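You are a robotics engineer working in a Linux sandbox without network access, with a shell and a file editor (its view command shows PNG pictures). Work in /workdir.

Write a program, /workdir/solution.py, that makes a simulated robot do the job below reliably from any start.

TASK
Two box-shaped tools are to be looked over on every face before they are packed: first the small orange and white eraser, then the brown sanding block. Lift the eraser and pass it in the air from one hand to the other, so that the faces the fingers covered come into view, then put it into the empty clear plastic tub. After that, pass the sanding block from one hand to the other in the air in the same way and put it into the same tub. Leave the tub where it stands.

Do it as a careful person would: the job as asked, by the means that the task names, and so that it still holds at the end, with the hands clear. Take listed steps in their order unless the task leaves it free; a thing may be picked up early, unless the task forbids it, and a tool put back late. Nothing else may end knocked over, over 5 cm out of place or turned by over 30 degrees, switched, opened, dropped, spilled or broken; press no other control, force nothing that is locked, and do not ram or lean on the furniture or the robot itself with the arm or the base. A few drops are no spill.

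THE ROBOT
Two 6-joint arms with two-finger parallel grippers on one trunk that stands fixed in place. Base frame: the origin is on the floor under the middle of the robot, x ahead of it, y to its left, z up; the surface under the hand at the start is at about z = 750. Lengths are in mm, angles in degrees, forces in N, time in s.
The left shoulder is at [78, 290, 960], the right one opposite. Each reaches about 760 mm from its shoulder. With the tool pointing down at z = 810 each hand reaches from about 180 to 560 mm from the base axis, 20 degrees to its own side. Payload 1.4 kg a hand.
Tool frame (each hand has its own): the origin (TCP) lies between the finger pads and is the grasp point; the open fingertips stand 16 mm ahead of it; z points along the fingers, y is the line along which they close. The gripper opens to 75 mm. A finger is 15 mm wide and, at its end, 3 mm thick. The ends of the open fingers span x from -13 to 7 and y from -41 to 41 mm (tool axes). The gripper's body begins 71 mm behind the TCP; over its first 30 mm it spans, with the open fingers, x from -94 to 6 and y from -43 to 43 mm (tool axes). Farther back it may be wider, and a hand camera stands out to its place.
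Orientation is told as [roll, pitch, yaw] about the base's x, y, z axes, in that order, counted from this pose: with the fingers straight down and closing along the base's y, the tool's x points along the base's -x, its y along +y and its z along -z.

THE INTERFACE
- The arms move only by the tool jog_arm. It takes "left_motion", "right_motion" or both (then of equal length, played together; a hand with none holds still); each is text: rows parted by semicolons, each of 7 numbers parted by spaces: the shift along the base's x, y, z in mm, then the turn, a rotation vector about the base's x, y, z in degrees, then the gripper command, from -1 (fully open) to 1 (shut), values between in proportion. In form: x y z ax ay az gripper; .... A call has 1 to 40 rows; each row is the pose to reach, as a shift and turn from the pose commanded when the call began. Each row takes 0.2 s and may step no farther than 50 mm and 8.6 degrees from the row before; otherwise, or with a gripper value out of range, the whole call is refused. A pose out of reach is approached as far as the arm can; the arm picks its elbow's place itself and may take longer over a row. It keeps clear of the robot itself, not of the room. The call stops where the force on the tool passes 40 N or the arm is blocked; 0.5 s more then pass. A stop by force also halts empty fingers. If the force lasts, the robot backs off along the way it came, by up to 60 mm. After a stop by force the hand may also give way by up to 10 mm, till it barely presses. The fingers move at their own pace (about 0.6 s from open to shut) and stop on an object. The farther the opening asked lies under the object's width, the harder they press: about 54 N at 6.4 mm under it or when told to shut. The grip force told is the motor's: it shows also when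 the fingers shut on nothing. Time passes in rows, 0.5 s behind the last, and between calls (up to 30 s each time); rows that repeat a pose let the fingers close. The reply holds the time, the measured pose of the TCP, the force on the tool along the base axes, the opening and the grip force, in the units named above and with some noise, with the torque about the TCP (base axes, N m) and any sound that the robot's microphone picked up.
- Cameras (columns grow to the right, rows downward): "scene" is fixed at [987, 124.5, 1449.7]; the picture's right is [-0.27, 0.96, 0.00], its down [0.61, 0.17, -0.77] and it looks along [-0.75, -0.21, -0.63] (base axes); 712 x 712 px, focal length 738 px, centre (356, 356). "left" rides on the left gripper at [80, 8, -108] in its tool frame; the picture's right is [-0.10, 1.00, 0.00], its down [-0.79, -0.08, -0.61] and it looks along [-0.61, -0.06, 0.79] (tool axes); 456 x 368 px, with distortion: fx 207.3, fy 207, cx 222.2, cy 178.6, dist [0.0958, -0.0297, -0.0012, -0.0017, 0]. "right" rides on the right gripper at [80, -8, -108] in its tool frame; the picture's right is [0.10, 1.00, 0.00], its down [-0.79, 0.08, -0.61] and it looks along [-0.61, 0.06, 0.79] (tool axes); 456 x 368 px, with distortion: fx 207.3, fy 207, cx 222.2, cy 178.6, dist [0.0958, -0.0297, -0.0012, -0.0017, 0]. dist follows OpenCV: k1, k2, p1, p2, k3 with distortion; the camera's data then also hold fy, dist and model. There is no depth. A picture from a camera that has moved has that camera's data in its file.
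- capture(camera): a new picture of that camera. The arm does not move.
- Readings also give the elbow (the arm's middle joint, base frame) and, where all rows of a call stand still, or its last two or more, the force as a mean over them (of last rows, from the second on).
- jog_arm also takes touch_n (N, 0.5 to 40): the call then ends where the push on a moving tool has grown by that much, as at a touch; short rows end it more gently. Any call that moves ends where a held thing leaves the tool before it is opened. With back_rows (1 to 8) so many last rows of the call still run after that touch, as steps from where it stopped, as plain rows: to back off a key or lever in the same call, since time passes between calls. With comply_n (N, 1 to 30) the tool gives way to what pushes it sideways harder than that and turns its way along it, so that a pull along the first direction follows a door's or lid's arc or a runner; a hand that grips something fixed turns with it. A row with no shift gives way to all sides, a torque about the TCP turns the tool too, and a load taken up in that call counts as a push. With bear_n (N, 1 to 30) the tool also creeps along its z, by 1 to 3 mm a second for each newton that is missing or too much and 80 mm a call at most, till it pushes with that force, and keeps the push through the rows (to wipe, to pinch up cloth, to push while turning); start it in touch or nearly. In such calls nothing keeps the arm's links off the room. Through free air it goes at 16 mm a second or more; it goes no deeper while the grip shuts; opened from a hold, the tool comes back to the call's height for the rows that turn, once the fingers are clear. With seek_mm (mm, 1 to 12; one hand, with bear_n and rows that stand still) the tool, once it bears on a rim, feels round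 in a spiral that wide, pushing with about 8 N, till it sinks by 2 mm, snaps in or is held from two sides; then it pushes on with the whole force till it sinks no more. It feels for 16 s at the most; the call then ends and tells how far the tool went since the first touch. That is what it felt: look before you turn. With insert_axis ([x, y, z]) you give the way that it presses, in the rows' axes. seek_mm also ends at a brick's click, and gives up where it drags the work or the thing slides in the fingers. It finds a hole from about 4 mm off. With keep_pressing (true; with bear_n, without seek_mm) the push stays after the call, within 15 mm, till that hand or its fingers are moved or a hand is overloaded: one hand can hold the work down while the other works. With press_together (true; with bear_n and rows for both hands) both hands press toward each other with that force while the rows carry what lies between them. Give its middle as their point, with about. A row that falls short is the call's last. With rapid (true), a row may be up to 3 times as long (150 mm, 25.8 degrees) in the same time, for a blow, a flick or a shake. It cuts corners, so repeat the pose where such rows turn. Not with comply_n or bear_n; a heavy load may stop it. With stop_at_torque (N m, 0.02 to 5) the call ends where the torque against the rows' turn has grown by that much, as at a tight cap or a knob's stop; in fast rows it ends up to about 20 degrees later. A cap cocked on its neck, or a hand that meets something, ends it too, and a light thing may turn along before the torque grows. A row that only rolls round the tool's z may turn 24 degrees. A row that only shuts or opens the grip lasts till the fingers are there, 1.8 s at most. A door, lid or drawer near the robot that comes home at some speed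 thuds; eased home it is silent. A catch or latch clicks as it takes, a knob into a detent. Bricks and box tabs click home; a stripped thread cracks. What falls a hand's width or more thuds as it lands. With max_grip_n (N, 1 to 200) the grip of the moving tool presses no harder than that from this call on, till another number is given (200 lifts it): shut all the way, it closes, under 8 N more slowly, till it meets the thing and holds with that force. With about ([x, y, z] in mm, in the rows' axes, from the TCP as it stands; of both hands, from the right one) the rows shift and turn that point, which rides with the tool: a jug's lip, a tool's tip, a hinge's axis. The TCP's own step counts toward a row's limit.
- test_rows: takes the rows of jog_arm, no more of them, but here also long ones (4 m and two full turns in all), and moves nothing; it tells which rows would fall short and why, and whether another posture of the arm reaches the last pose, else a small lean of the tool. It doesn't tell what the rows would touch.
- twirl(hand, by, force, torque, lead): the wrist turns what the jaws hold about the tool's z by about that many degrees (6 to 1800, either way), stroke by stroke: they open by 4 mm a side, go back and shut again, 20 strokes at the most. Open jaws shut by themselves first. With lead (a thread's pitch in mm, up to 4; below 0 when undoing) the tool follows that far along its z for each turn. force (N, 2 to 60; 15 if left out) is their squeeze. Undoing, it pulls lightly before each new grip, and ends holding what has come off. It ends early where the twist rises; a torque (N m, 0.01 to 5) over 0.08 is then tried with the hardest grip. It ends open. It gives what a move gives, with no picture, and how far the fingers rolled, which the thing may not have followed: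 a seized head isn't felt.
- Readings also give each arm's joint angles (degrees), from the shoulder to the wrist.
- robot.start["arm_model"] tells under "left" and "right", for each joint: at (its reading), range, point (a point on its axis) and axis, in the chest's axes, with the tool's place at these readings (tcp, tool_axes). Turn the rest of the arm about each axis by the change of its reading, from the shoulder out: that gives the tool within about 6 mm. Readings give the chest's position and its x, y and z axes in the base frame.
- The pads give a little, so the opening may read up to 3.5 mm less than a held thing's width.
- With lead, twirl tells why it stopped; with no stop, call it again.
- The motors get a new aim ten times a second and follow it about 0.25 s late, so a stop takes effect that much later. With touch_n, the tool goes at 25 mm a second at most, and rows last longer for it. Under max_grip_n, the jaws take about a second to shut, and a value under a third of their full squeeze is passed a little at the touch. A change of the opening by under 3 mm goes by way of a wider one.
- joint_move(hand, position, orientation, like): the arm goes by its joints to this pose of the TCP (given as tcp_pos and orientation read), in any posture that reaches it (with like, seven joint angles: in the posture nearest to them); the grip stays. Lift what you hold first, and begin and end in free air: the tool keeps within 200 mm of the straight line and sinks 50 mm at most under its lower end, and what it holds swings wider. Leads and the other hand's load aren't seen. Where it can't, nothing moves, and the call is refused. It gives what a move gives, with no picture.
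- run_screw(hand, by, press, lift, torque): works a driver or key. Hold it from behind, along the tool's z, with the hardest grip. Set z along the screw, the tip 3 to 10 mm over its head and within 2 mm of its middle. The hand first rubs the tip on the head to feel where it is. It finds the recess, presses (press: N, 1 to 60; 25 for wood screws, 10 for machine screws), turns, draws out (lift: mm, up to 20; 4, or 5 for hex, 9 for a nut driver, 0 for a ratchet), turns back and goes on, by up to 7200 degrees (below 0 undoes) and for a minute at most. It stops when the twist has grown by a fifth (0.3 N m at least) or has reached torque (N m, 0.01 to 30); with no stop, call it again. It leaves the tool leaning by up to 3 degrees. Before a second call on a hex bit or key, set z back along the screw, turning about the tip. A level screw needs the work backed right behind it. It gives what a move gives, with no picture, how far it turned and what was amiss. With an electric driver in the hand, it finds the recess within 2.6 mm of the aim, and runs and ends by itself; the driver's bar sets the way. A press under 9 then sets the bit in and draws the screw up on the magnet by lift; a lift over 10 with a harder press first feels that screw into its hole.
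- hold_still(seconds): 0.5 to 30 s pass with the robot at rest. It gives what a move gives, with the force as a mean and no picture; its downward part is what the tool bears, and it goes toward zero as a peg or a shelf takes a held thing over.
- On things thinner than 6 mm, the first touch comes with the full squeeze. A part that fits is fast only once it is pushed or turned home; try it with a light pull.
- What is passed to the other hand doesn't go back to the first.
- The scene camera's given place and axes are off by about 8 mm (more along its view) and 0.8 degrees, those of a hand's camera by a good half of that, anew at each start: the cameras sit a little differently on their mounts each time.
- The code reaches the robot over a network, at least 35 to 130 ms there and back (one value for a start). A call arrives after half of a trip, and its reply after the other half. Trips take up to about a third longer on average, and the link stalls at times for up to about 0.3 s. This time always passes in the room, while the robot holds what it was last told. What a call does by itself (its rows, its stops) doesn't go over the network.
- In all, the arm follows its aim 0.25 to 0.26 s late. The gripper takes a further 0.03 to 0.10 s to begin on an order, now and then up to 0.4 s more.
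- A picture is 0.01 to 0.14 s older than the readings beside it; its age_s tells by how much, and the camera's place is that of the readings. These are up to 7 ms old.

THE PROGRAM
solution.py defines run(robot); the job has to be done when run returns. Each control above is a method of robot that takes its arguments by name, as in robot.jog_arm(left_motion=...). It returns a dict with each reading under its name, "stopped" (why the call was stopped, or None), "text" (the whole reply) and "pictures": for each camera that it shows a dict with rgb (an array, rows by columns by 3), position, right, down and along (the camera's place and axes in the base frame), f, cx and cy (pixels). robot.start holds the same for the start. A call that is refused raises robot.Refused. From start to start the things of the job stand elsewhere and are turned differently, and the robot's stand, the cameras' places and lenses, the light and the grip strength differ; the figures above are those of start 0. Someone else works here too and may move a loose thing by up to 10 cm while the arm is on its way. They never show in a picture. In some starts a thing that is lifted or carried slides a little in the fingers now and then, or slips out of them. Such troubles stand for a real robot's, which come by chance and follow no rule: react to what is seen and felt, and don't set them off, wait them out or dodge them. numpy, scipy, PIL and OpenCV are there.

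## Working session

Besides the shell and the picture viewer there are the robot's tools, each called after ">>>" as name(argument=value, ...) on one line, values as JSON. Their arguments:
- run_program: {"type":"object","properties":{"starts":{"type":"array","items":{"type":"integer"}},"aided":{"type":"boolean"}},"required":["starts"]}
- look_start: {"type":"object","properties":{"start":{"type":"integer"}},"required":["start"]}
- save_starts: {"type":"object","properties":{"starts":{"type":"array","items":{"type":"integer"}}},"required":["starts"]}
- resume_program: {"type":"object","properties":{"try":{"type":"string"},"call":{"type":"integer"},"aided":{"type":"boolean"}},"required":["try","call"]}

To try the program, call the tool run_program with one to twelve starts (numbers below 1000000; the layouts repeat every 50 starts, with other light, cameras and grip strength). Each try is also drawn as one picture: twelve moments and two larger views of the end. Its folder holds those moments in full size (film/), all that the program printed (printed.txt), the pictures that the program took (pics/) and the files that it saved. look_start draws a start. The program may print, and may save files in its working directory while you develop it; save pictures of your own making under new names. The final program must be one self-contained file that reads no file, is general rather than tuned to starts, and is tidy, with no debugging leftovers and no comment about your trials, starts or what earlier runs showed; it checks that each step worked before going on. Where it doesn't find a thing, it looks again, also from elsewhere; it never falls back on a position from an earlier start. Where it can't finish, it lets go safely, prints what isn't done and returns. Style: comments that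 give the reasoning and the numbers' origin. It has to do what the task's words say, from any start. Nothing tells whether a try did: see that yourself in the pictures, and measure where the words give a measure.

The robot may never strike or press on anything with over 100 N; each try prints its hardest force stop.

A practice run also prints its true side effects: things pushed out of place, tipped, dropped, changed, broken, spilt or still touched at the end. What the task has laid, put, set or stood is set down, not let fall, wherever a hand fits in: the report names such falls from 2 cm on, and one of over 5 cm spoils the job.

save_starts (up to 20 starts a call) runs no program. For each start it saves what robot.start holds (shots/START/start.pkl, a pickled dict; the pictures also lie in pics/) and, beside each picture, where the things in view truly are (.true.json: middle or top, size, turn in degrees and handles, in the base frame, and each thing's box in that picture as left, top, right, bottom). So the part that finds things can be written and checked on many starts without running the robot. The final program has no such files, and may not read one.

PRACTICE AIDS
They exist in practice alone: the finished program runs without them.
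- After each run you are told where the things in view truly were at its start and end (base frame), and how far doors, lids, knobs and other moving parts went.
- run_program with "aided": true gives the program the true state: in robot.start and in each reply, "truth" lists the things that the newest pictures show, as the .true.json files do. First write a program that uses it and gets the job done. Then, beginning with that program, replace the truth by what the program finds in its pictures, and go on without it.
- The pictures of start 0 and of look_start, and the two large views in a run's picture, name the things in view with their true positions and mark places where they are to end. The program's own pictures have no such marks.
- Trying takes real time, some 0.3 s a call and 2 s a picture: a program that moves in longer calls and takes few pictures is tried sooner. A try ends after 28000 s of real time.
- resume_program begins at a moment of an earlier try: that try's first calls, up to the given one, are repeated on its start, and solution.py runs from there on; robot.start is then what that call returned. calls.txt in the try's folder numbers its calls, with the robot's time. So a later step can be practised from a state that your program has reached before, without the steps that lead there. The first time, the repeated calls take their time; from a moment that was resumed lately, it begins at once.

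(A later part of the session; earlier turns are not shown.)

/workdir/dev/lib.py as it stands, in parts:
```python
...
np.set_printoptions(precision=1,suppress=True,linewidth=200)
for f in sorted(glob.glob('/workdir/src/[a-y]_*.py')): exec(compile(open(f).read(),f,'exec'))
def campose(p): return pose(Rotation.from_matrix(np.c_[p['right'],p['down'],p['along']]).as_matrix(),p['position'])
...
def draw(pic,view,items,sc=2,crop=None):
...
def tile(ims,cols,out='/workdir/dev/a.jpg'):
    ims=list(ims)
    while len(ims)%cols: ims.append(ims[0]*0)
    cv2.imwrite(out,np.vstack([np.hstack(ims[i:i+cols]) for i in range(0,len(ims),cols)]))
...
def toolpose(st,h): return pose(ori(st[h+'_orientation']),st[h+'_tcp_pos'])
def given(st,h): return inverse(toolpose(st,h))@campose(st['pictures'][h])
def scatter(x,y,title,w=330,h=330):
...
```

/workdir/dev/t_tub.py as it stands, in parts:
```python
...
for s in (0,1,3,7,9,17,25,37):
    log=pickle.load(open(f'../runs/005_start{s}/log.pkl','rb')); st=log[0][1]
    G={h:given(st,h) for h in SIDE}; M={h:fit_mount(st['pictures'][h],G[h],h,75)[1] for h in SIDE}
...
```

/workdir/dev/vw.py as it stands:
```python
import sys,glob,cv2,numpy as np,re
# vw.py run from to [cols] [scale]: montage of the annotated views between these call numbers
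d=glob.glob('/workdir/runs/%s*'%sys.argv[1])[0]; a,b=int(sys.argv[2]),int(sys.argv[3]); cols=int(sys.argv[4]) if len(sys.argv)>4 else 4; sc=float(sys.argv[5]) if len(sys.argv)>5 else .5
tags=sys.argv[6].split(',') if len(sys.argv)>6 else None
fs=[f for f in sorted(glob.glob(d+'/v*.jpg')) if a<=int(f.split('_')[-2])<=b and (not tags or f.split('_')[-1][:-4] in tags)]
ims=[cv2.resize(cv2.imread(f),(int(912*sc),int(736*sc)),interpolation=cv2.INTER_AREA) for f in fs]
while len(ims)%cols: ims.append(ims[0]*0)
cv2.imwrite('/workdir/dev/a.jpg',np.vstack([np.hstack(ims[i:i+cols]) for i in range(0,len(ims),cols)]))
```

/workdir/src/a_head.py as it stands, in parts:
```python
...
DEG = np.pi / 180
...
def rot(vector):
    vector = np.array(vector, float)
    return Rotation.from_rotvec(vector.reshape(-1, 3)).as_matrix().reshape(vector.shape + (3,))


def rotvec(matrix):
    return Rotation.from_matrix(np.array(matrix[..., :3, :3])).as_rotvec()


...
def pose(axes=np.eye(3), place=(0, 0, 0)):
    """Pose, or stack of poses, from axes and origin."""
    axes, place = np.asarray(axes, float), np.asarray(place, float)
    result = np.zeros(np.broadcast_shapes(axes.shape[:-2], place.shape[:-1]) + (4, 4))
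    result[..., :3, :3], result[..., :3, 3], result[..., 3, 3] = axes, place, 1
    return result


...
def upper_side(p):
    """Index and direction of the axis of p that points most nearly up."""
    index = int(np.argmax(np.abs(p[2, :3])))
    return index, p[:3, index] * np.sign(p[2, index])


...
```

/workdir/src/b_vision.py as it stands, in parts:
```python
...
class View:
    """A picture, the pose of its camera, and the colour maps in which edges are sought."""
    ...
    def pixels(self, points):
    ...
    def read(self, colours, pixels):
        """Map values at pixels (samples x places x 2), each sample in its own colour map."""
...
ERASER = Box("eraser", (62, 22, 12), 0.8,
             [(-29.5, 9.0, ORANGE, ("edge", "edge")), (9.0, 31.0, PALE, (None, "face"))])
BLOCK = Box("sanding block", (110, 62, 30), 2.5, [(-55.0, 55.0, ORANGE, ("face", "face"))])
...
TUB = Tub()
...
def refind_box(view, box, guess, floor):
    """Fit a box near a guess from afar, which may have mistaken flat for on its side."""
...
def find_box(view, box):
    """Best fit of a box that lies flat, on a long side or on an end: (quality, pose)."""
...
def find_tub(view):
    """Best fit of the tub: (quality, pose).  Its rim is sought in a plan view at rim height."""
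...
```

>>> run_program(starts=[1,2,3,4,5,6,7,8], aided=true)

```text
start 1: the program ran to its end; ended at 20 s after 8 calls; force stops 0; side effects: eraser was dragged, not carried; picture: runs/010_start1/film.png
truly, at the start (base frame, mm): eraser middle [403.0, -166.0, 756.0], turned 142.0 degrees; scrap tub middle [426.0, 9.0, 785.0], turned 178.0 degrees; sanding block middle [411.0, 276.0, 765.0], turned -1.0 degrees; foam offcut middle [679.0, 251.0, 819.0], turned 96.0 degrees; foam offcut middle [678.0, 133.0, 789.0], turned 3.0 degrees
truly, at the end (base frame, mm): eraser middle [468.0, -108.0, 756.0], turned 142.0 degrees; scrap tub middle [426.0, 9.0, 785.0], turned 178.0 degrees; sanding block middle [411.0, 276.0, 765.0], turned -1.0 degrees; foam flower middle [809.0, -145.0, 791.0], turned 90.0 degrees; foam flower middle [811.0, -223.0, 791.0], turned 90.0 degrees; foam flower middle [806.0, -67.0, 791.0], turned 90.0 degrees; foam tulip middle [821.0, -95.0, 807.0], turned 90.0 degrees; pot of red poster paint middle [350.0, 710.0, 771.0], turned 90.0 degrees; foam tulip middle [836.0, -226.0, 807.0], turned 90.0 degrees; foam flower middle [835.0, -16.0, 791.0], turned 90.0 degrees; foam offcut middle [678.0, 133.0, 789.0], turned 3.0 degrees; unpainted foam flower head middle [519.0, 711.0, 759.0], turned 104.0 degrees; pot of green poster paint middle [350.0, 800.0, 771.0], turned 90.0 degrees; foam offcut middle [731.0, 122.0, 806.0], turned 67.0 degrees; foam offcut middle [722.0, 129.0, 823.0], turned 94.0 degrees; flat paint brush middle [425.0, 790.0, 755.0], turned 92.0 degrees
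truly, parts that move: wooden box lid turns from 0 (shut) to 100 (open) degrees: -0 at the start, -0 to -0 on the way, -0 at the end
Traceback (most recent call last):
  File "solution.py", line 1303, in run
    try: _run(_Spy(robot))
         ~~~~^^^^^^^^^^^^^
  File "solution.py", line 1282, in run
    job.deliver(box)
    ~~~~~~~~~~~^^^^^
  File "solution.py", line 1272, in deliver
    giver = self.pick(box, self.hands.values())
  File "solution.py", line 1153, in pick
    self.steer(hand, sight, entry, 3, up)
    ~~~~~~~~~~^^^^^^^^^^^^^^^^^^^^^^^^^^^
  File "solution.py", line 1097, in steer
    at = sight()
  File "solution.py", line 1147, in sight
    raise Trouble("the %s is not where it was seen" % box.name)
<run_path>.Trouble: the eraser is not where it was seen

start 2: the program ran to its end; ended at 111 s after 65 calls; force stops 0; side effects: none; picture: runs/010_start2/film.png
truly, at the start (base frame, mm): eraser middle [445.0, -271.0, 756.0], turned 143.0 degrees; scrap tub middle [475.0, -34.0, 785.0], turned 75.0 degrees; sanding block middle [547.0, 263.0, 765.0], turned -150.0 degrees
truly, at the end (base frame, mm): eraser middle [481.0, -49.0, 765.0], turned -113.0 degrees; scrap tub middle [474.0, -33.0, 785.0], turned 74.0 degrees; sanding block middle [475.0, 251.0, 765.0], turned -150.0 degrees; foam offcut middle [779.0, 201.0, 819.0], turned 96.0 degrees; foam offcut middle [792.0, 267.0, 786.0], turned 65.0 degrees; foam offcut middle [804.0, 179.0, 810.0], turned 144.0 degrees; foam sheet offcut middle [774.0, 432.0, 766.0], turned 102.0 degrees; foam offcut middle [778.0, 83.0, 789.0], turned 3.0 degrees; foam offcut middle [822.0, 79.0, 823.0], turned 94.0 degrees; foam offcut middle [878.0, 207.0, 828.0], turned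 121.0 degrees; foam offcut middle [880.0, 188.0, 806.0], turned 101.0 degrees; foam offcut middle [831.0, 72.0, 806.0], turned 67.0 degrees; unpainted foam flower head middle [619.0, 661.0, 759.0], turned 104.0 degrees; candle stub middle [981.0, 257.0, 801.0], turned 90.0 degrees; flattened carton middle [957.0, 377.0, 753.0], turned 90.0 degrees; foam leaf middle [897.0, 17.0, 785.0], turned 126.0 degrees
Traceback (most recent call last):
  File "solution.py", line 1303, in run
    try: _run(_Spy(robot))
         ~~~~^^^^^^^^^^^^^
  File "solution.py", line 1282, in run
    job.deliver(box)
    ~~~~~~~~~~~^^^^^
  File "solution.py", line 1272, in deliver
    giver = self.pick(box, self.hands.values())
  File "solution.py", line 1153, in pick
    self.steer(hand, sight, entry, 3, up)
    ~~~~~~~~~~^^^^^^^^^^^^^^^^^^^^^^^^^^^
  File "solution.py", line 1097, in steer
    at = sight()
  File "solution.py", line 1147, in sight
    raise Trouble("the %s is not where it was seen" % box.name)
<run_path>.Trouble: the sanding block is not where it was seen

start 3: the program ran to its end; ended at 175 s after 109 calls; force stops 0; side effects: none; picture: runs/010_start3/film.png
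truly, at the start (base frame, mm): eraser middle [583.0, -227.0, 756.0], turned 159.0 degrees; scrap tub middle [462.0, -34.0, 785.0], turned -142.0 degrees; sanding block middle [491.0, 292.0, 765.0], turned 85.0 degrees
truly, at the end (base frame, mm): eraser middle [453.0, -77.0, 765.0], turned 33.0 degrees; scrap tub middle [462.0, -34.0, 785.0], turned -142.0 degrees; sanding block middle [451.0, -27.0, 785.0], turned 41.0 degrees
truly, parts that move: wooden box lid turns from 0 (shut) to 100 (open) degrees: -0 at the start, -0 to -0 on the way, -0 at the end

start 4: the program ran to its end; ended at 71 s after 37 calls; force stops 0; side effects: eraser is still touched; picture: runs/010_start4/film.png
truly, at the start (base frame, mm): eraser middle [466.0, -195.0, 756.0], turned -94.0 degrees; scrap tub middle [566.0, -18.0, 785.0], turned 2.0 degrees; sanding block middle [457.0, 200.0, 765.0], turned 117.0 degrees
truly, at the end (base frame, mm): eraser middle [509.0, -18.0, 859.0], turned 4.0 degrees; scrap tub middle [566.0, -18.0, 785.0], turned 2.0 degrees; sanding block middle [457.0, 200.0, 765.0], turned 117.0 degrees; foam offcut middle [778.0, 133.0, 789.0], turned 3.0 degrees; foam offcut middle [822.0, 129.0, 823.0], turned 94.0 degrees; foam flower middle [906.0, -67.0, 791.0], turned 90.0 degrees; foam offcut middle [831.0, 122.0, 806.0], turned 67.0 degrees; foam flower middle [909.0, -145.0, 791.0], turned 90.0 degrees; foam tulip middle [921.0, -95.0, 807.0], turned 90.0 degrees; foam flower middle [935.0, -16.0, 791.0], turned 90.0 degrees; foam offcut middle [779.0, 251.0, 819.0], turned 96.0 degrees; foam offcut middle [804.0, 229.0, 810.0], turned 144.0 degrees; foam leaf middle [897.0, 67.0, 785.0], turned 126.0 degrees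; foam flower middle [911.0, -223.0, 791.0], turned 90.0 degrees; foam tulip middle [936.0, -226.0, 807.0], turned 90.0 degrees; foam offcut middle [792.0, 317.0, 786.0], turned 65.0 degrees
Traceback (most recent call last):
  File "solution.py", line 1303, in run
    try: _run(_Spy(robot))
         ~~~~^^^^^^^^^^^^^
  File "solution.py", line 1282, in run
    job.deliver(box)
    ~~~~~~~~~~~^^^^^
  File "solution.py", line 1274, in deliver
    self.set_down(box, self.passed[box])
    ~~~~~~~~~~~~~^^^^^^^^^^^^^^^^^^^^^^^
  File "solution.py", line 1253, in set_down
    placing = plan(sight())
                   ~~~~~^^
  File "solution.py", line 1249, in sight
    raise Trouble("the tub is not where it was seen")
<run_path>.Trouble: the tub is not where it was seen

start 5: the program ran to its end; ended at 165 s after 97 calls; force stops 0; side effects: none; picture: runs/010_start5/film.png
truly, at the start (base frame, mm): eraser middle [460.0, -291.0, 756.0], turned 122.0 degrees; scrap tub middle [490.0, -33.0, 785.0], turned 12.0 degrees; sanding block middle [507.0, 150.0, 765.0], turned 78.0 degrees
truly, at the end (base frame, mm): eraser middle [461.0, -67.0, 765.0], turned 6.0 degrees; scrap tub middle [490.0, -33.0, 785.0], turned 12.0 degrees; sanding block middle [473.0, -20.0, 785.0], turned -167.0 degrees
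truly, parts that move: wooden box lid turns from 0 (shut) to 100 (open) degrees: -0 at the start, -0 to -0 on the way, -0 at the end

start 6: the program ran to its end; ended at 23 s after 11 calls; force stops 0; side effects: eraser was dragged, not carried; picture: runs/010_start6/film.png
truly, at the start (base frame, mm): eraser middle [547.0, -214.0, 756.0], turned 44.0 degrees; scrap tub middle [449.0, -70.0, 785.0], turned 96.0 degrees; sanding block middle [377.0, 220.0, 765.0], turned -14.0 degrees
truly, at the end (base frame, mm): eraser middle [478.0, -215.0, 756.0], turned 43.0 degrees; scrap tub middle [449.0, -70.0, 785.0], turned 96.0 degrees; sanding block middle [377.0, 220.0, 765.0], turned -14.0 degrees; foam flower middle [811.0, -224.0, 791.0], turned 90.0 degrees; foam flower middle [809.0, -146.0, 791.0], turned 90.0 degrees; foam flower middle [806.0, -67.0, 791.0], turned 90.0 degrees; foam tulip middle [821.0, -95.0, 807.0], turned 90.0 degrees; foam tulip middle [836.0, -227.0, 807.0], turned 90.0 degrees; foam flower middle [854.0, -263.0, 791.0], turned 90.0 degrees; foam flower middle [835.0, -16.0, 791.0], turned 90.0 degrees; wooden box middle [700.0, -526.0, 781.0], turned 85.0 degrees; wooden box lid middle [700.0, -526.0, 819.0], turned to -0.0 degrees (shut 0.0, open 100.0); foam offcut middle [678.0, 133.0, 789.0], turned 2.0 degrees; foam offcut middle [731.0, 122.0, 806.0], turned 67.0 degrees; unpainted foam flower head middle [520.0, 711.0, 759.0], turned 104.0 degrees; foam sheet offcut middle [674.0, 481.0, 766.0], turned 102.0 degrees
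truly, parts that move: wooden box lid turns from 0 (shut) to 100 (open) degrees: -0 at the start, -0 to -0 on the way, -0 at the end
Traceback (most recent call last):
  File "solution.py", line 1303, in run
    try: _run(_Spy(robot))
         ~~~~^^^^^^^^^^^^^
  File "solution.py", line 1282, in run
    job.deliver(box)
    ~~~~~~~~~~~^^^^^
  File "solution.py", line 1272, in deliver
    giver = self.pick(box, self.hands.values())
  File "solution.py", line 1153, in pick
    self.steer(hand, sight, entry, 3, up)
    ~~~~~~~~~~^^^^^^^^^^^^^^^^^^^^^^^^^^^
  File "solution.py", line 1097, in steer
    at = sight()
  File "solution.py", line 1147, in sight
    raise Trouble("the %s is not where it was seen" % box.name)
<run_path>.Trouble: the eraser is not where it was seen

start 7: the program ran to its end; ended at 45 s after 29 calls; force stops 0; side effects: eraser is still touched; picture: runs/010_start7/film.png
truly, at the start (base frame, mm): eraser middle [477.0, -78.0, 756.0], turned 2.0 degrees; scrap tub middle [490.0, 84.0, 785.0], turned 64.0 degrees; sanding block middle [408.0, 300.0, 765.0], turned 132.0 degrees; foam offcut middle [729.0, 301.0, 819.0], turned 96.0 degrees
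truly, at the end (base frame, mm): eraser middle [457.0, 218.0, 960.0], turned -70.0 degrees; scrap tub middle [490.0, 84.0, 785.0], turned 64.0 degrees; sanding block middle [408.0, 300.0, 765.0], turned 132.0 degrees; foam offcut middle [729.0, 301.0, 819.0], turned 96.0 degrees; foam offcut middle [728.0, 183.0, 789.0], turned 3.0 degrees; foam offcut middle [754.0, 279.0, 810.0], turned 144.0 degrees; foam offcut middle [772.0, 179.0, 823.0], turned 94.0 degrees; foam offcut middle [742.0, 367.0, 786.0], turned 65.0 degrees; foam offcut middle [781.0, 172.0, 806.0], turned 67.0 degrees
Traceback (most recent call last):
  File "solution.py", line 1303, in run
    try: _run(_Spy(robot))
         ~~~~^^^^^^^^^^^^^
  File "solution.py", line 1282, in run
    job.deliver(box)
    ~~~~~~~~~~~^^^^^
  File "solution.py", line 1273, in deliver
    self.pass_over(box, giver)
    ~~~~~~~~~~~~~~^^^^^^^^^^^^
  File "solution.py", line 1202, in pass_over
    self.steer(taker, sight, entry, 3)
    ~~~~~~~~~~^^^^^^^^^^^^^^^^^^^^^^^^
  File "solution.py", line 1097, in steer
    at = sight()
  File "solution.py", line 1196, in sight
    raise Trouble("the %s hand does not see the %s" % (taker.side, box.name))
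<run_path>.Trouble: the left hand does not see the eraser

start 8: the program ran to its end; ended at 183 s after 106 calls; force stops 0; side effects: none; picture: runs/010_start8/film.png
truly, at the start (base frame, mm): eraser middle [533.0, -241.0, 756.0], turned 108.0 degrees; scrap tub middle [400.0, -4.0, 785.0], turned -100.0 degrees; sanding block middle [525.0, 216.0, 765.0], turned 150.0 degrees
truly, at the end (base frame, mm): eraser middle [426.0, -29.0, 765.0], turned 66.0 degrees; scrap tub middle [400.0, -4.0, 785.0], turned -100.0 degrees; sanding block middle [389.0, -6.0, 785.0], turned 78.0 degrees
truly, parts that move: wooden box lid turns from 0 (shut) to 100 (open) degrees: -0 at the start, -0 to -0 on the way, -0 at the end
```

```bash
cd /workdir && for s in 1 6 4 7; do echo == $s; cat runs/010_start$s/notes.txt; done; python3 dev/vw.py 010_start7 10 52 4 0.55; cp dev/a.jpg dev/b.jpg; python3 dev/vw.py 010_start4 14 52 4 0.55
```

```text
== 1
[1] left travel off [-1.3 -1.1 -4.9] [-0.  0. -0.] raised 0.00
[2] right travel off [ 3.6 -2.1  0.7] [ 0. -0.  0.] raised 0.00
[3] survey tub 0.89 [423.4   3.9 750. ] 2
[3] survey eraser 1.00 [ 402.  -169.3  756. ] 2
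[3] survey sanding block 0.99 [408.5 267.4 765. ] 2
[3] grasp right 0.00 30.13 72.16
[5] right travel off [-3.4  3.7 -5.8] [-0.  0. -0.] raised 0.00
[6] hover 0.98 [ 1.5  5.3 -0.6] [-0.   0.1 -0. ]
[6] grasp right 0.26 27.62 68.76
[8] pick 0.11 [14.2  2.6  2.6] [ 0.1  0.3 -0.1]
== 6
[1] left travel off [ 1.6 -0.8 -1.7] [-0.  0.  0.] raised 0.00
[2] right travel off [ 3.6 -0.9 -0.8] [0. 0. 0.] raised 0.00
[3] survey tub 0.93 [458.7 -85.3 750. ] 2
[3] survey eraser 0.94 [ 556.6 -232.   756. ] 2
[3] survey sanding block 1.00 [389.8 207.3 765. ] 2
[3] grasp right 3.30 25.47 23.38
[5] right travel off [ 0.4  2.8 -2.4] [ 0. -0.  0.] raised 0.00
[6] hover 1.00 [-12.6  11.1   8. ] [-0.1  0.1  0. ]
[6] grasp right 6.89 23.52 25.57
[7] right travel off [-4.3 -1.2  5.9] [-0.  0.  0.] raised 0.00
[11] pick 0.17 [ 5.8 -9.  -0.6] [ 0.1 -0.  -0.3]
== 4
[1] left travel off [ 1.8 -0.6  1.8] [-0. -0.  0.] raised 0.00
[2] right travel off [ 4.2 -0.3 -0.6] [ 0. -0. -0.] raised 0.00
[3] survey tub 0.98 [562.2  -8.4 750. ] 2
[3] survey eraser 1.00 [ 462.1 -187.7  756. ] 2
[3] survey sanding block 1.00 [448.4 214.5 765. ] 2
[3] grasp right 0.40 28.45 11.98
[5] right travel off [-0.5  4.3 -3. ] [ 0. -0.  0.] raised 0.00
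[6] hover 1.00 [ 3.  -7.6 -4.3] [ 0.  -0.1 -0.1]
[6] grasp right 0.34 38.51 11.98
[8] pick 1.00 [-0.5  1.4  5.6] [-0.7  0.9 -0.1]
[8]   steer [7.4 1.3 5.7] [-0.6  1.  -0.3]
[10] pick 1.00 [ 0.4 -1.7  0. ] [-1.4  1.2 -0.4]
[10]   steer [ 0.9 -0.1  0.3] [-1.5  1.4 -0.3]
[12] pick 1.00 [-0.5  2.4  0.3] [-0.8  1.1  0.2]
[12]   steer [ 1.2  1.6 -1.5] [-0.9  1.2  0. ]
[13] closed 21.20
[15] load right 1.00 [17.6 -0.4 10.3] [-0.3  5.8 -0.1] was [17.9 -0.1 10.6] op 21.20
[15] passing 21.51 20.74 10.12 [-28.3  -9.5   7.9  -0.2  -0.1   0.2] pitch -19.69 [23.3  0.   1.7]
[16] right travel off [ -3.1  -0.5 -16.2] [0. 0. 0.] raised 27.45
[18] left travel off [-0.2 -2.5 -2.8] [-0.  0. -0.] raised 0.00
[19] load right 0.43 [19.6 -0.7  6.9] [-0.   7.2  0.4] was [17.6 -0.4 10.3] op 21.20
[20] pass 1.00 [-1.   0.9 -0.1] [-4.7 -5.7 -1.5]
[23] pass 0.93 [-3.4 -0.4 -1.1] [ 0.3 -1.3  0. ]
[23]   steer [-3.1 -0.9 -1.3] [ 0.2 -1.1 -0.2]
[25] pass 0.93 [-0.3 -0.1 -0.6] [-0.2 -0.2  0.9]
[25]   steer [-0.7 -0.3 -1.3] [-0.3  0.1  1.2]
[27] pass 0.81 [-1.7 -3.5  0.7] [1.9 0.3 0.2]
[27]   steer [-1.  -3.1  1.1] [ 2.1 -0.1  0.3]
[29] pass 0.72 [ 1.  -0.8 -0.7] [-1.9  0.   0. ]
[29]   steer [ 2.  -1.5 -1.6] [-1.6  0.1 -0.3]
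[31] closed 10.80 21.10
[34] right travel off [ 2.5  0.2 -5.2] [-0.  0.  0.] raised 0.00
[35] load left 0.94 [21.8  1.7  5.8] [-1.  20.2 -0.6] was [24.1  0.8  3.8] op 10.80
[35] placing 13.26 21.78 11.61 [-35.2 -25.4] [  0.7 -16.6  -4.   11.7] 0.45
[36] left travel off [ 0.5  2.  -5.7] [ 0.  0. -0.] raised 0.00
[37] load left 0.93 [16.9 -0.2  5. ] [-0.3  9.5 -1.4] was [21.8  1.7  5.8] op 10.80
[37] tub 0.56 [1.4 8.5 1.1] [ 6.6 -1.1 -1.1]
== 7
[1] left travel off [ 1.3 -0.1 -1.9] [ 0. -0. -0.] raised 0.00
[2] right travel off [ 2.3 -0.7 -0.7] [ 0. -0. -0.] raised 0.00
[3] survey tub 0.86 [472.1  81.  750. ] 2
[3] survey eraser 1.00 [459.6 -81.4 756. ] 2
[3] survey sanding block 1.00 [386.1 298.1 765. ] 2
[3] grasp right 1.35 26.74 12.22
[5] right travel off [-1.2  0.1 -3.7] [-0.  0. -0.] raised 0.00
[6] hover 1.00 [15.6 -0.2  5.1] [-0.1  0.   0.1]
[6] grasp right 3.89 25.10 14.88
[8] pick 1.00 [ 1.5 -0.2  0.9] [0.5 1.3 0.3]
[8]   steer [ 0.5 -7.3 -1.4] [0.7 1.3 0.5]
[10] pick 1.00 [-0.9 -1.1 -0.1] [0.7 0.4 0.1]
[10]   steer [-0.9 -1.3  0.9] [0.6 0.3 0.2]
[13] pick 1.00 [ 1.3 -0.8  0. ] [ 0.7 -0.3 -0.3]
[13]   steer [-0.8 -2.2  1. ] [ 0.9 -0.2 -0.2]
[14] closed 21.30
[16] load right 1.00 [20.9 -0.8  5.9] [-0.6 13.7 -0.5] was [21.2 -1.1  6.4] op 21.30
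[16] passing 30.87 18.74 10.62 [-37.9   1.2  10.6  -0.2  -0.1   0.2] pitch -14.78 [23.   0.   3.5]
[17] right travel off [ -1.1  -3.3 -14.7] [-0.  0.  0.] raised 33.15
[19] left travel off [ 0.5 -2.  -1.4] [-0.  0.  0.] raised 0.00
[20] load right 0.84 [20.3 -0.6  9.5] [-0.3 12.9 -0.2] was [20.9 -0.8  5.9] op 21.30
[21] pass 0.98 [-11.   -1.9   8.6] [  3.    0.4 -10. ]
[23] pass 0.83 [0.3 1.8 1.7] [-1.7  2.6 -1.9]
[23]   steer [ 1.5  3.8 -0.2] [-1.3  2.4 -2.3]
[25] pass 0.76 [0.9 3.2 0.6] [-2.   3.5 -2.9]
[25]   steer [3.  4.1 0.5] [-2.1  3.6 -3. ]
[29] pass 0.58 [-0.   1.5  9.2] [ 1.4  0.3 -2.9]
```

View /workdir/dev/a.jpg

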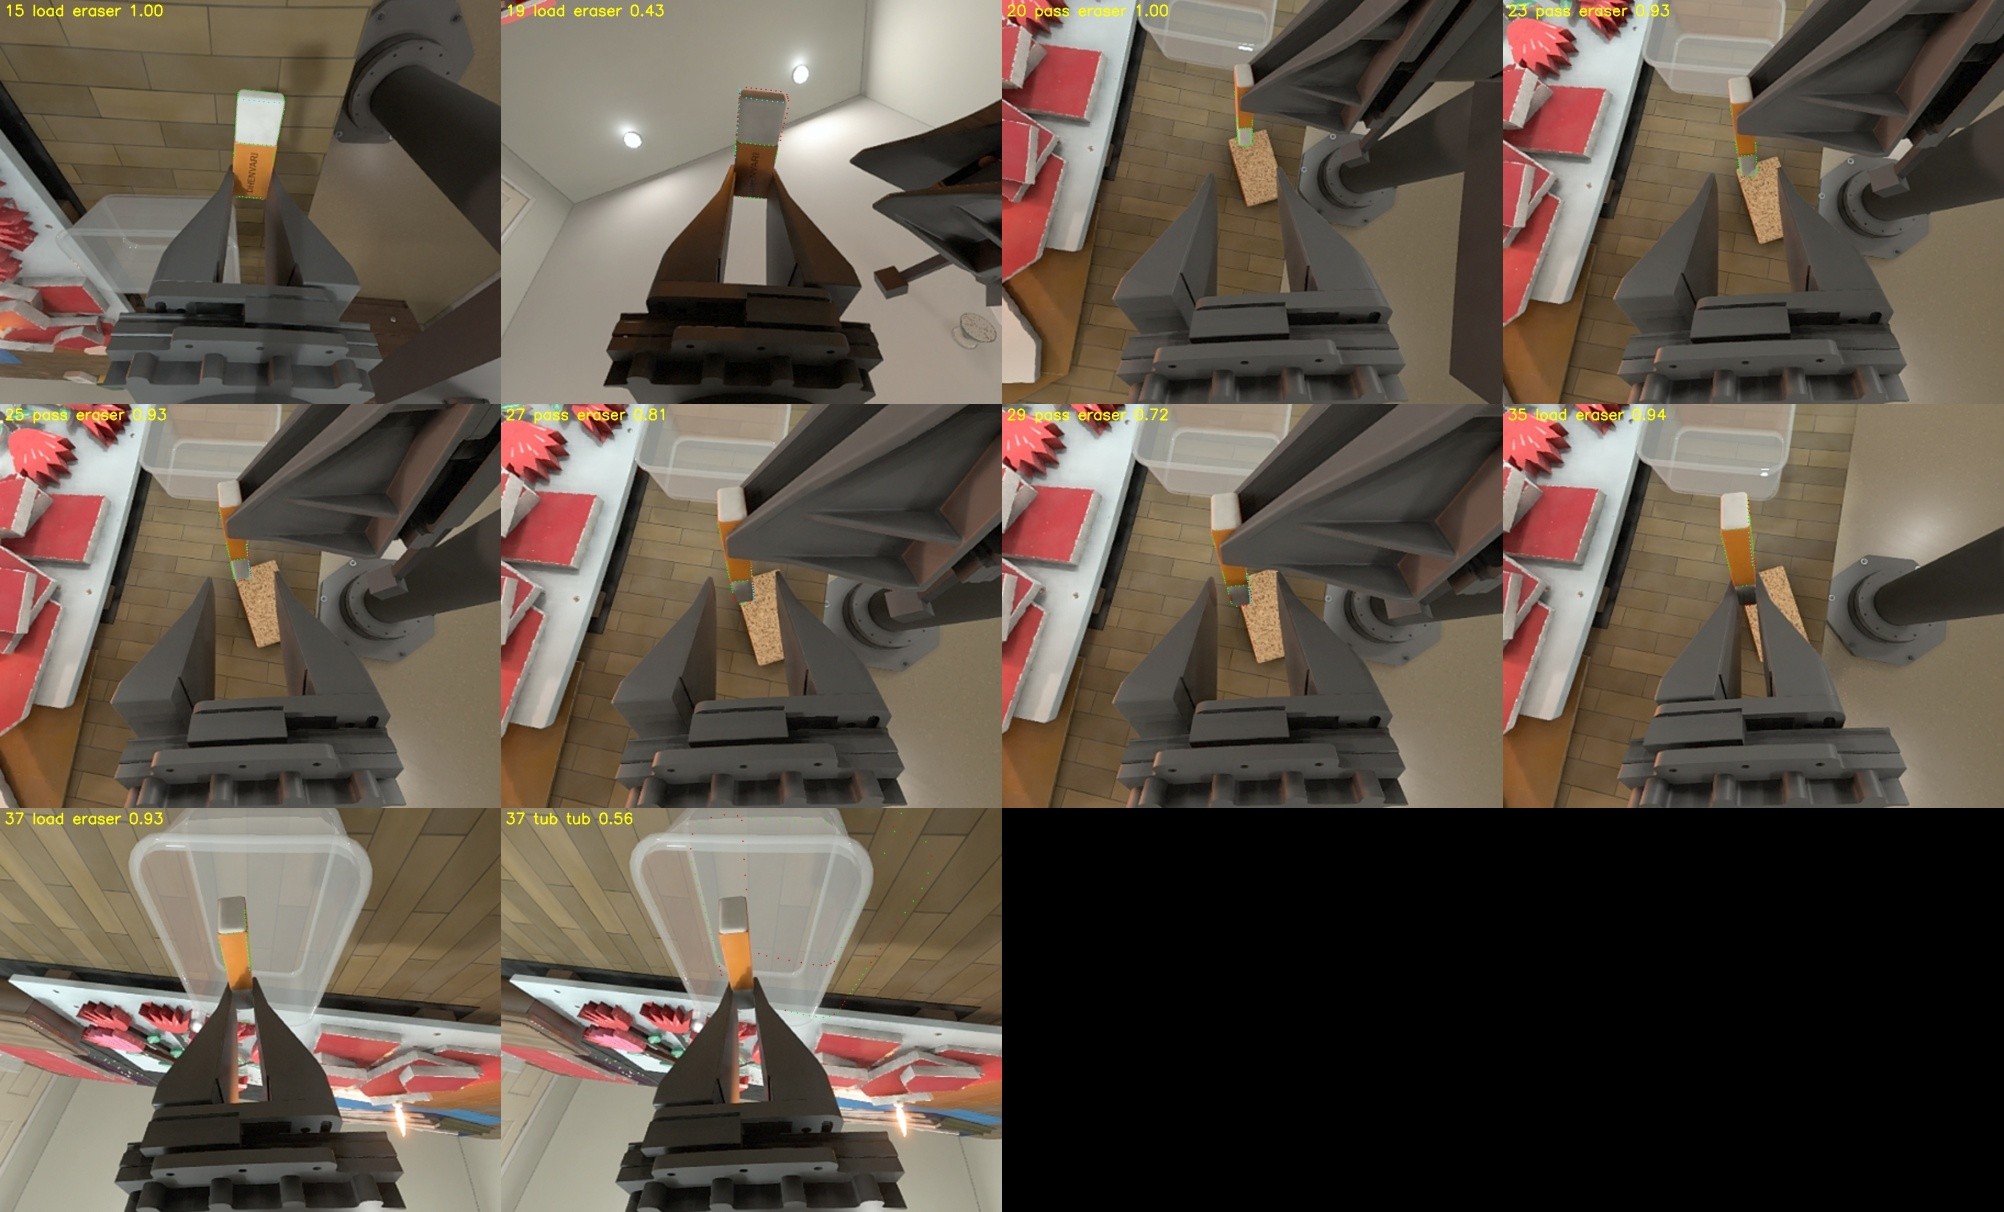

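View /workdir/dev/b.jpg

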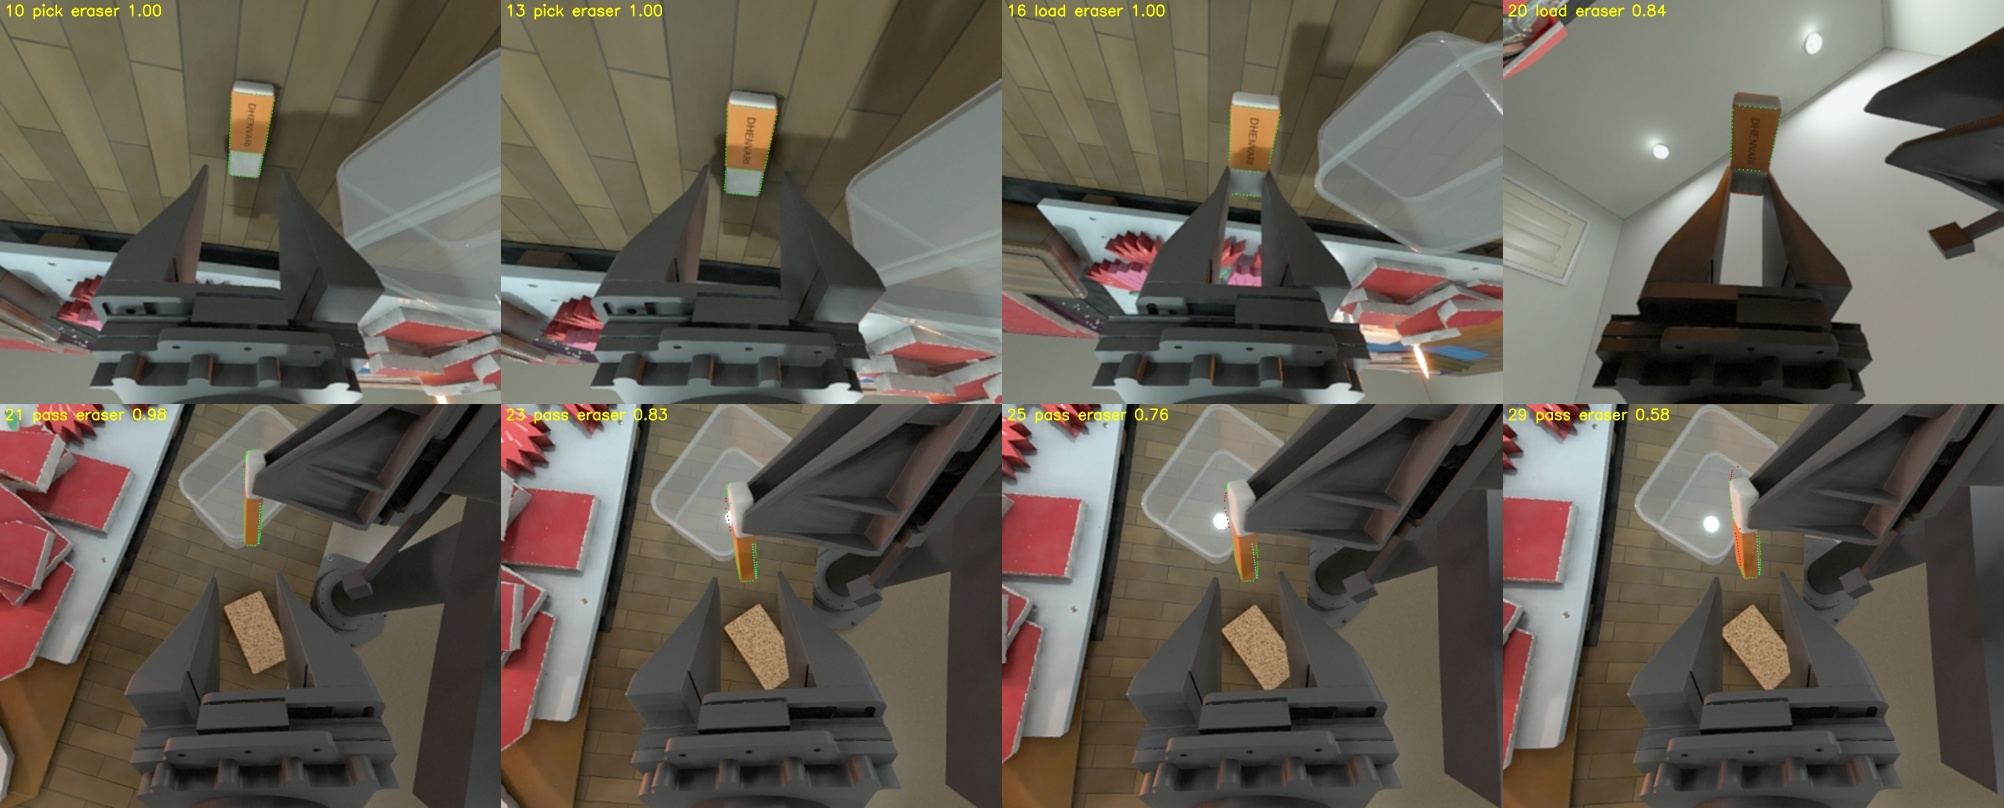

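```bash
cd /workdir && cat > dev/logs.py <<'EOF'
exec(open('/workdir/dev/lib.py').read().replace("exec(compile(open(f).read(),f,'exec'))","exec(compile(''.join(l if not l.rstrip().endswith('#dev') else '\\n' for l in open(f)),f,'exec'))"))
def load(run):
    d=glob.glob('/workdir/runs/%s'%run)[0]
    return pickle.load(open(d+'/log.pkl','rb')), pickle.load(open(d+'/fits.pkl','rb'))
def view_of(log,fit):
    n,tag,name,at,q,front,cam,pivot,hidden=fit[:9]
    pic=list(log[n][2]['pictures'].values())[0] if 'camera' not in log[n][1] else log[n][2]['pictures'][log[n][1]['camera']]
    v=View(pic,cam); v.pivot=pivot; v.hidden=np.unpackbits(hidden)[:v.hidden.size].reshape(v.hidden.shape); v.picture=pic
    return v
MODELS={m.name:m for m in (TUB,ERASER,BLOCK)}
EOF
cat > dev/t1.py <<'EOF'
exec(open('/workdir/dev/logs.py').read())
log,fits=load('010_start4')
print(log[37][2].keys()); print(log[37][2]['truth'][:3]); print(log[36][2]['text'])
f=[f for f in fits if f[1]=='tub'][0]; v=view_of(log,f)
t=time.time(); q,at=find_tub(v); print(q,at[:3,3],rotvec(at)/DEG,time.time()-t)
print(f[3][:3,3], v.pivot)
tile([draw(v.picture,v,[(TUB,at,None)]),draw(v.picture,v,[(TUB,pose(rot(2*DEG*Z),(562.2,-8.4,750)),None)])],2)
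EOF
python3 dev/t1.py
```

```text
dict_keys(['stopped', 'text', 'taken', 'truth', 'pictures'])
[{'name': 'eraser', 'centre': [509.0, -18.0, 859.0], 'size': [62.0, 22.0, 12.0], 'yaw': 4.0, 'tilt': 101, 'foot_top_z': [847.0, 871.0]}, {'name': 'scrap tub', 'centre': [566.0, -18.0, 785.0], 'size': [190.0, 130.0, 70.0], 'yaw': 2.0, 'tilt': 0, 'foot_top_z': [750.0, 820.0]}, {'name': 'sanding block', 'centre': [457.0, 200.0, 765.0], 'size': [110.0, 62.0, 30.0], 'yaw': 117.0, 'tilt': 0, 'foot_top_z': [750.0, 780.0]}]
t: 71.4
left_tcp_pos: [525.9, -26.8, 883.1]
left_orientation: [-14.0, -24.3, 8.2]
left_force: [-7.2, 5.8, 0.8]
left_wrist_torque: [-0.11, 0.03, 0.0]
left_opening: 10.8
left_gripper_force: 59.8
left_joint angles: [33.8, 55.0, 0.0, 48.1, 49.5, 95.0, 37.7]
left_elbow: [255.0, 167.9, 1113.6]
right_tcp_pos: [297.6, -460.2, 1005.4]
right_orientation: [0.1, 0.0, -0.8]
right_force: [0.5, 0.8, -0.7]
right_wrist_torque: [-0.05, 0.0, -0.06]
right_opening: 42.1
right_gripper_force: 0.0
right_joint angles: [-29.8, 11.8, 0.0, 85.8, 82.5, 89.9, -29.0]
right_elbow: [124.4, -336.7, 1221.3]
left joints allow a turn about the tool's z of: [160.0, -80.0]
chest position: [-0.2, 0.2, 960.0]
chest axes: [[1.0, 0.0, 0.0], [0.0, 1.0, 0.0], [0.0, 0.0, 1.0]]
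0.9173716 [570.1 -35.3 766.2] [-1.5 -4.1  1.2] 0.6708800792694092
[563.6   0.2 751.1] [525.3 -27.3 883.2]
```

View /workdir/dev/a.jpg

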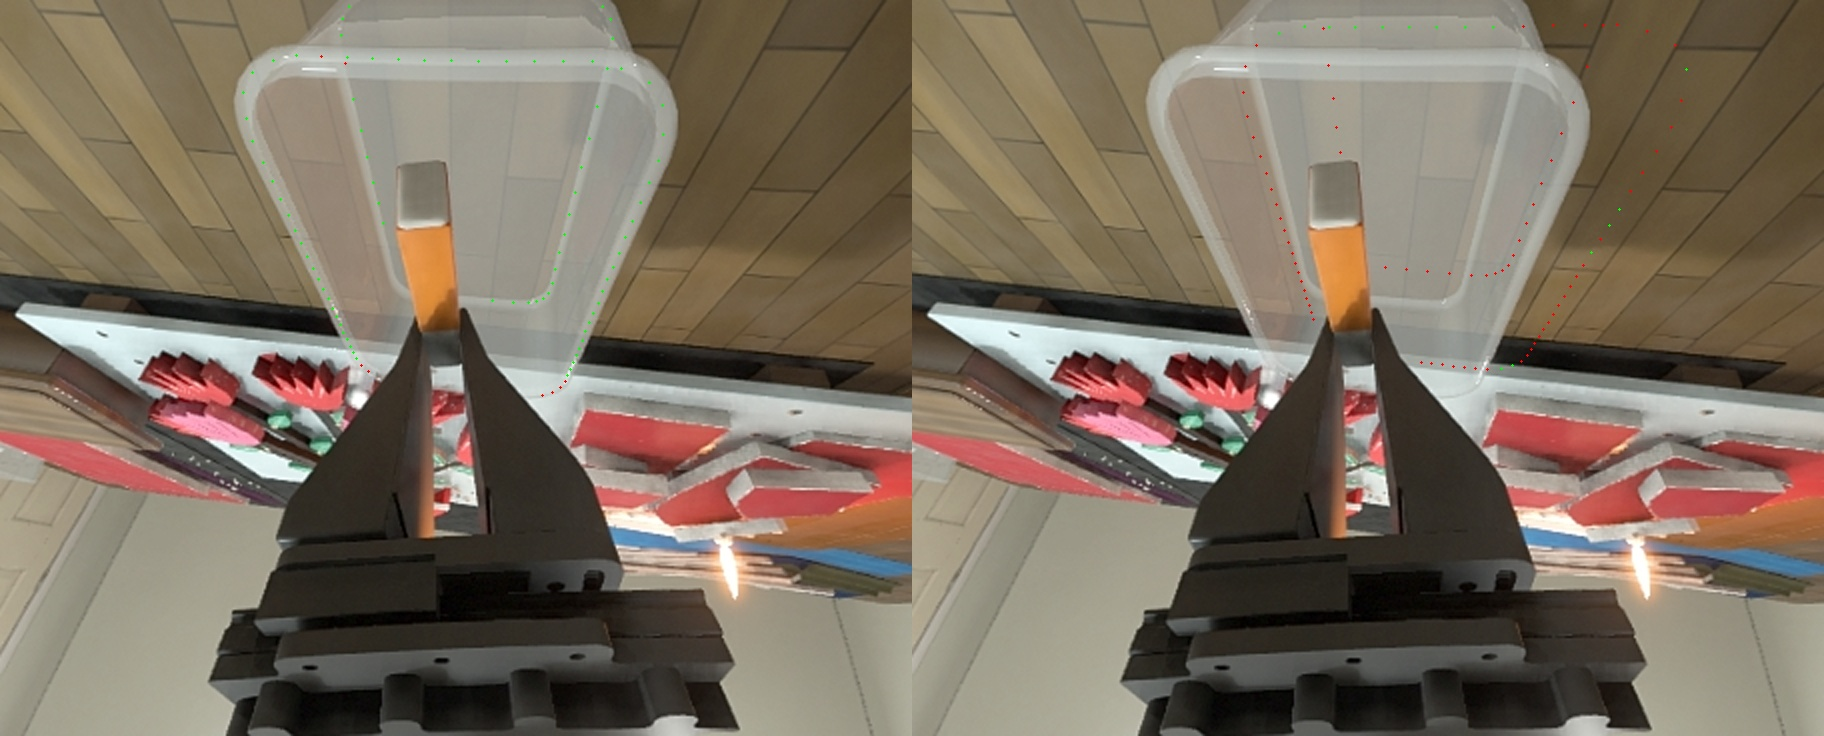

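```bash
cd /workdir && cat > dev/t2.py <<'EOF'
exec(open('/workdir/dev/logs.py').read())
ims=[]
for run in ('009_start0','010_start2','010_start3','010_start5','010_start8'):
    log,fits=load(run)
    for f in fits:
        if f[1]=='after':
            v=view_of(log,f); m=MODELS[f[2]]
            q,at=find_box(v,m); q2,at2=refind_box(v,m,f[3],754)
            print(run,f[2],'hand: find %.2f refind %.2f'%(q,q2), at2[:3,3]-f[3][:3,3], upper_side(at2)[0])
            ims.append(cv2.resize(draw(v.picture,v,[(m,at2,None)]),(500,400)))
    f=[f for f in fits if f[1]=='survey'][-1]; v=view_of(log,f)
    q,at=find_box(v,ERASER); print(run,'scene',q,None if at is None else at[:3,3],[ (t['centre'],t['tilt']) for t in log[f[0]][2]['truth'] if t['name']=='eraser'])
    c=v.pixels([g for g in fits if g[1]=='survey' and g[2]=='tub'][-1][3][:3,3]+(0,0,30)).astype(int)
    im=draw(v.picture,v,[(ERASER,at,None)]); ims.append(im[2*c[1]-200:2*c[1]+200,2*c[0]-250:2*c[0]+250])
tile([cv2.resize(i,(500,400)) for i in ims],4)
EOF
python3 dev/t2.py
```

```text
009_start0 eraser hand: find 0.78 refind 0.71 [ 3.1 -4.1  2.4] 1
009_start0 sanding block hand: find 1.00 refind 1.00 [-5.3 -2.3 -1.1] 1
009_start0 scene 0.84846663 [372.5 -37.6 747.3] [([374.0, -21.0, 765.0], 90)]
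010_start2 eraser hand: find 0.87 refind 1.00 [-16.4  17.2   1.6] 1
010_start2 scene 0.80382764 [474.9 -42.6 756.2] [([481.0, -49.0, 765.0], 90)]
010_start3 eraser hand: find 0.99 refind 0.99 [ 1.1 -1.3 -5.5] 1
010_start3 sanding block hand: find 1.00 refind 1.00 [-2.2  3.1 -5.9] 1
010_start3 scene 0.6657715 [643.  413.5 762.3] [([453.0, -77.0, 765.0], 90)]
010_start5 eraser hand: find 0.82 refind 0.82 [-3.  -8.5 -1.5] 1
010_start5 sanding block hand: find 1.00 refind 1.00 [-10.2   2.   -4.3] 1
010_start5 scene 0.76808596 [459.5 -66.8 759.9] [([461.0, -67.0, 765.0], 90)]
010_start8 eraser hand: find 0.82 refind 0.77 [ 7.4  8.2 -2.5] 1
010_start8 sanding block hand: find 0.93 refind 0.93 [ 5.3  0.1 -6.6] 1
010_start8 scene 0.8110918 [411.7 -49.4 769.4] [([426.0, -29.0, 765.0], 90)]
```

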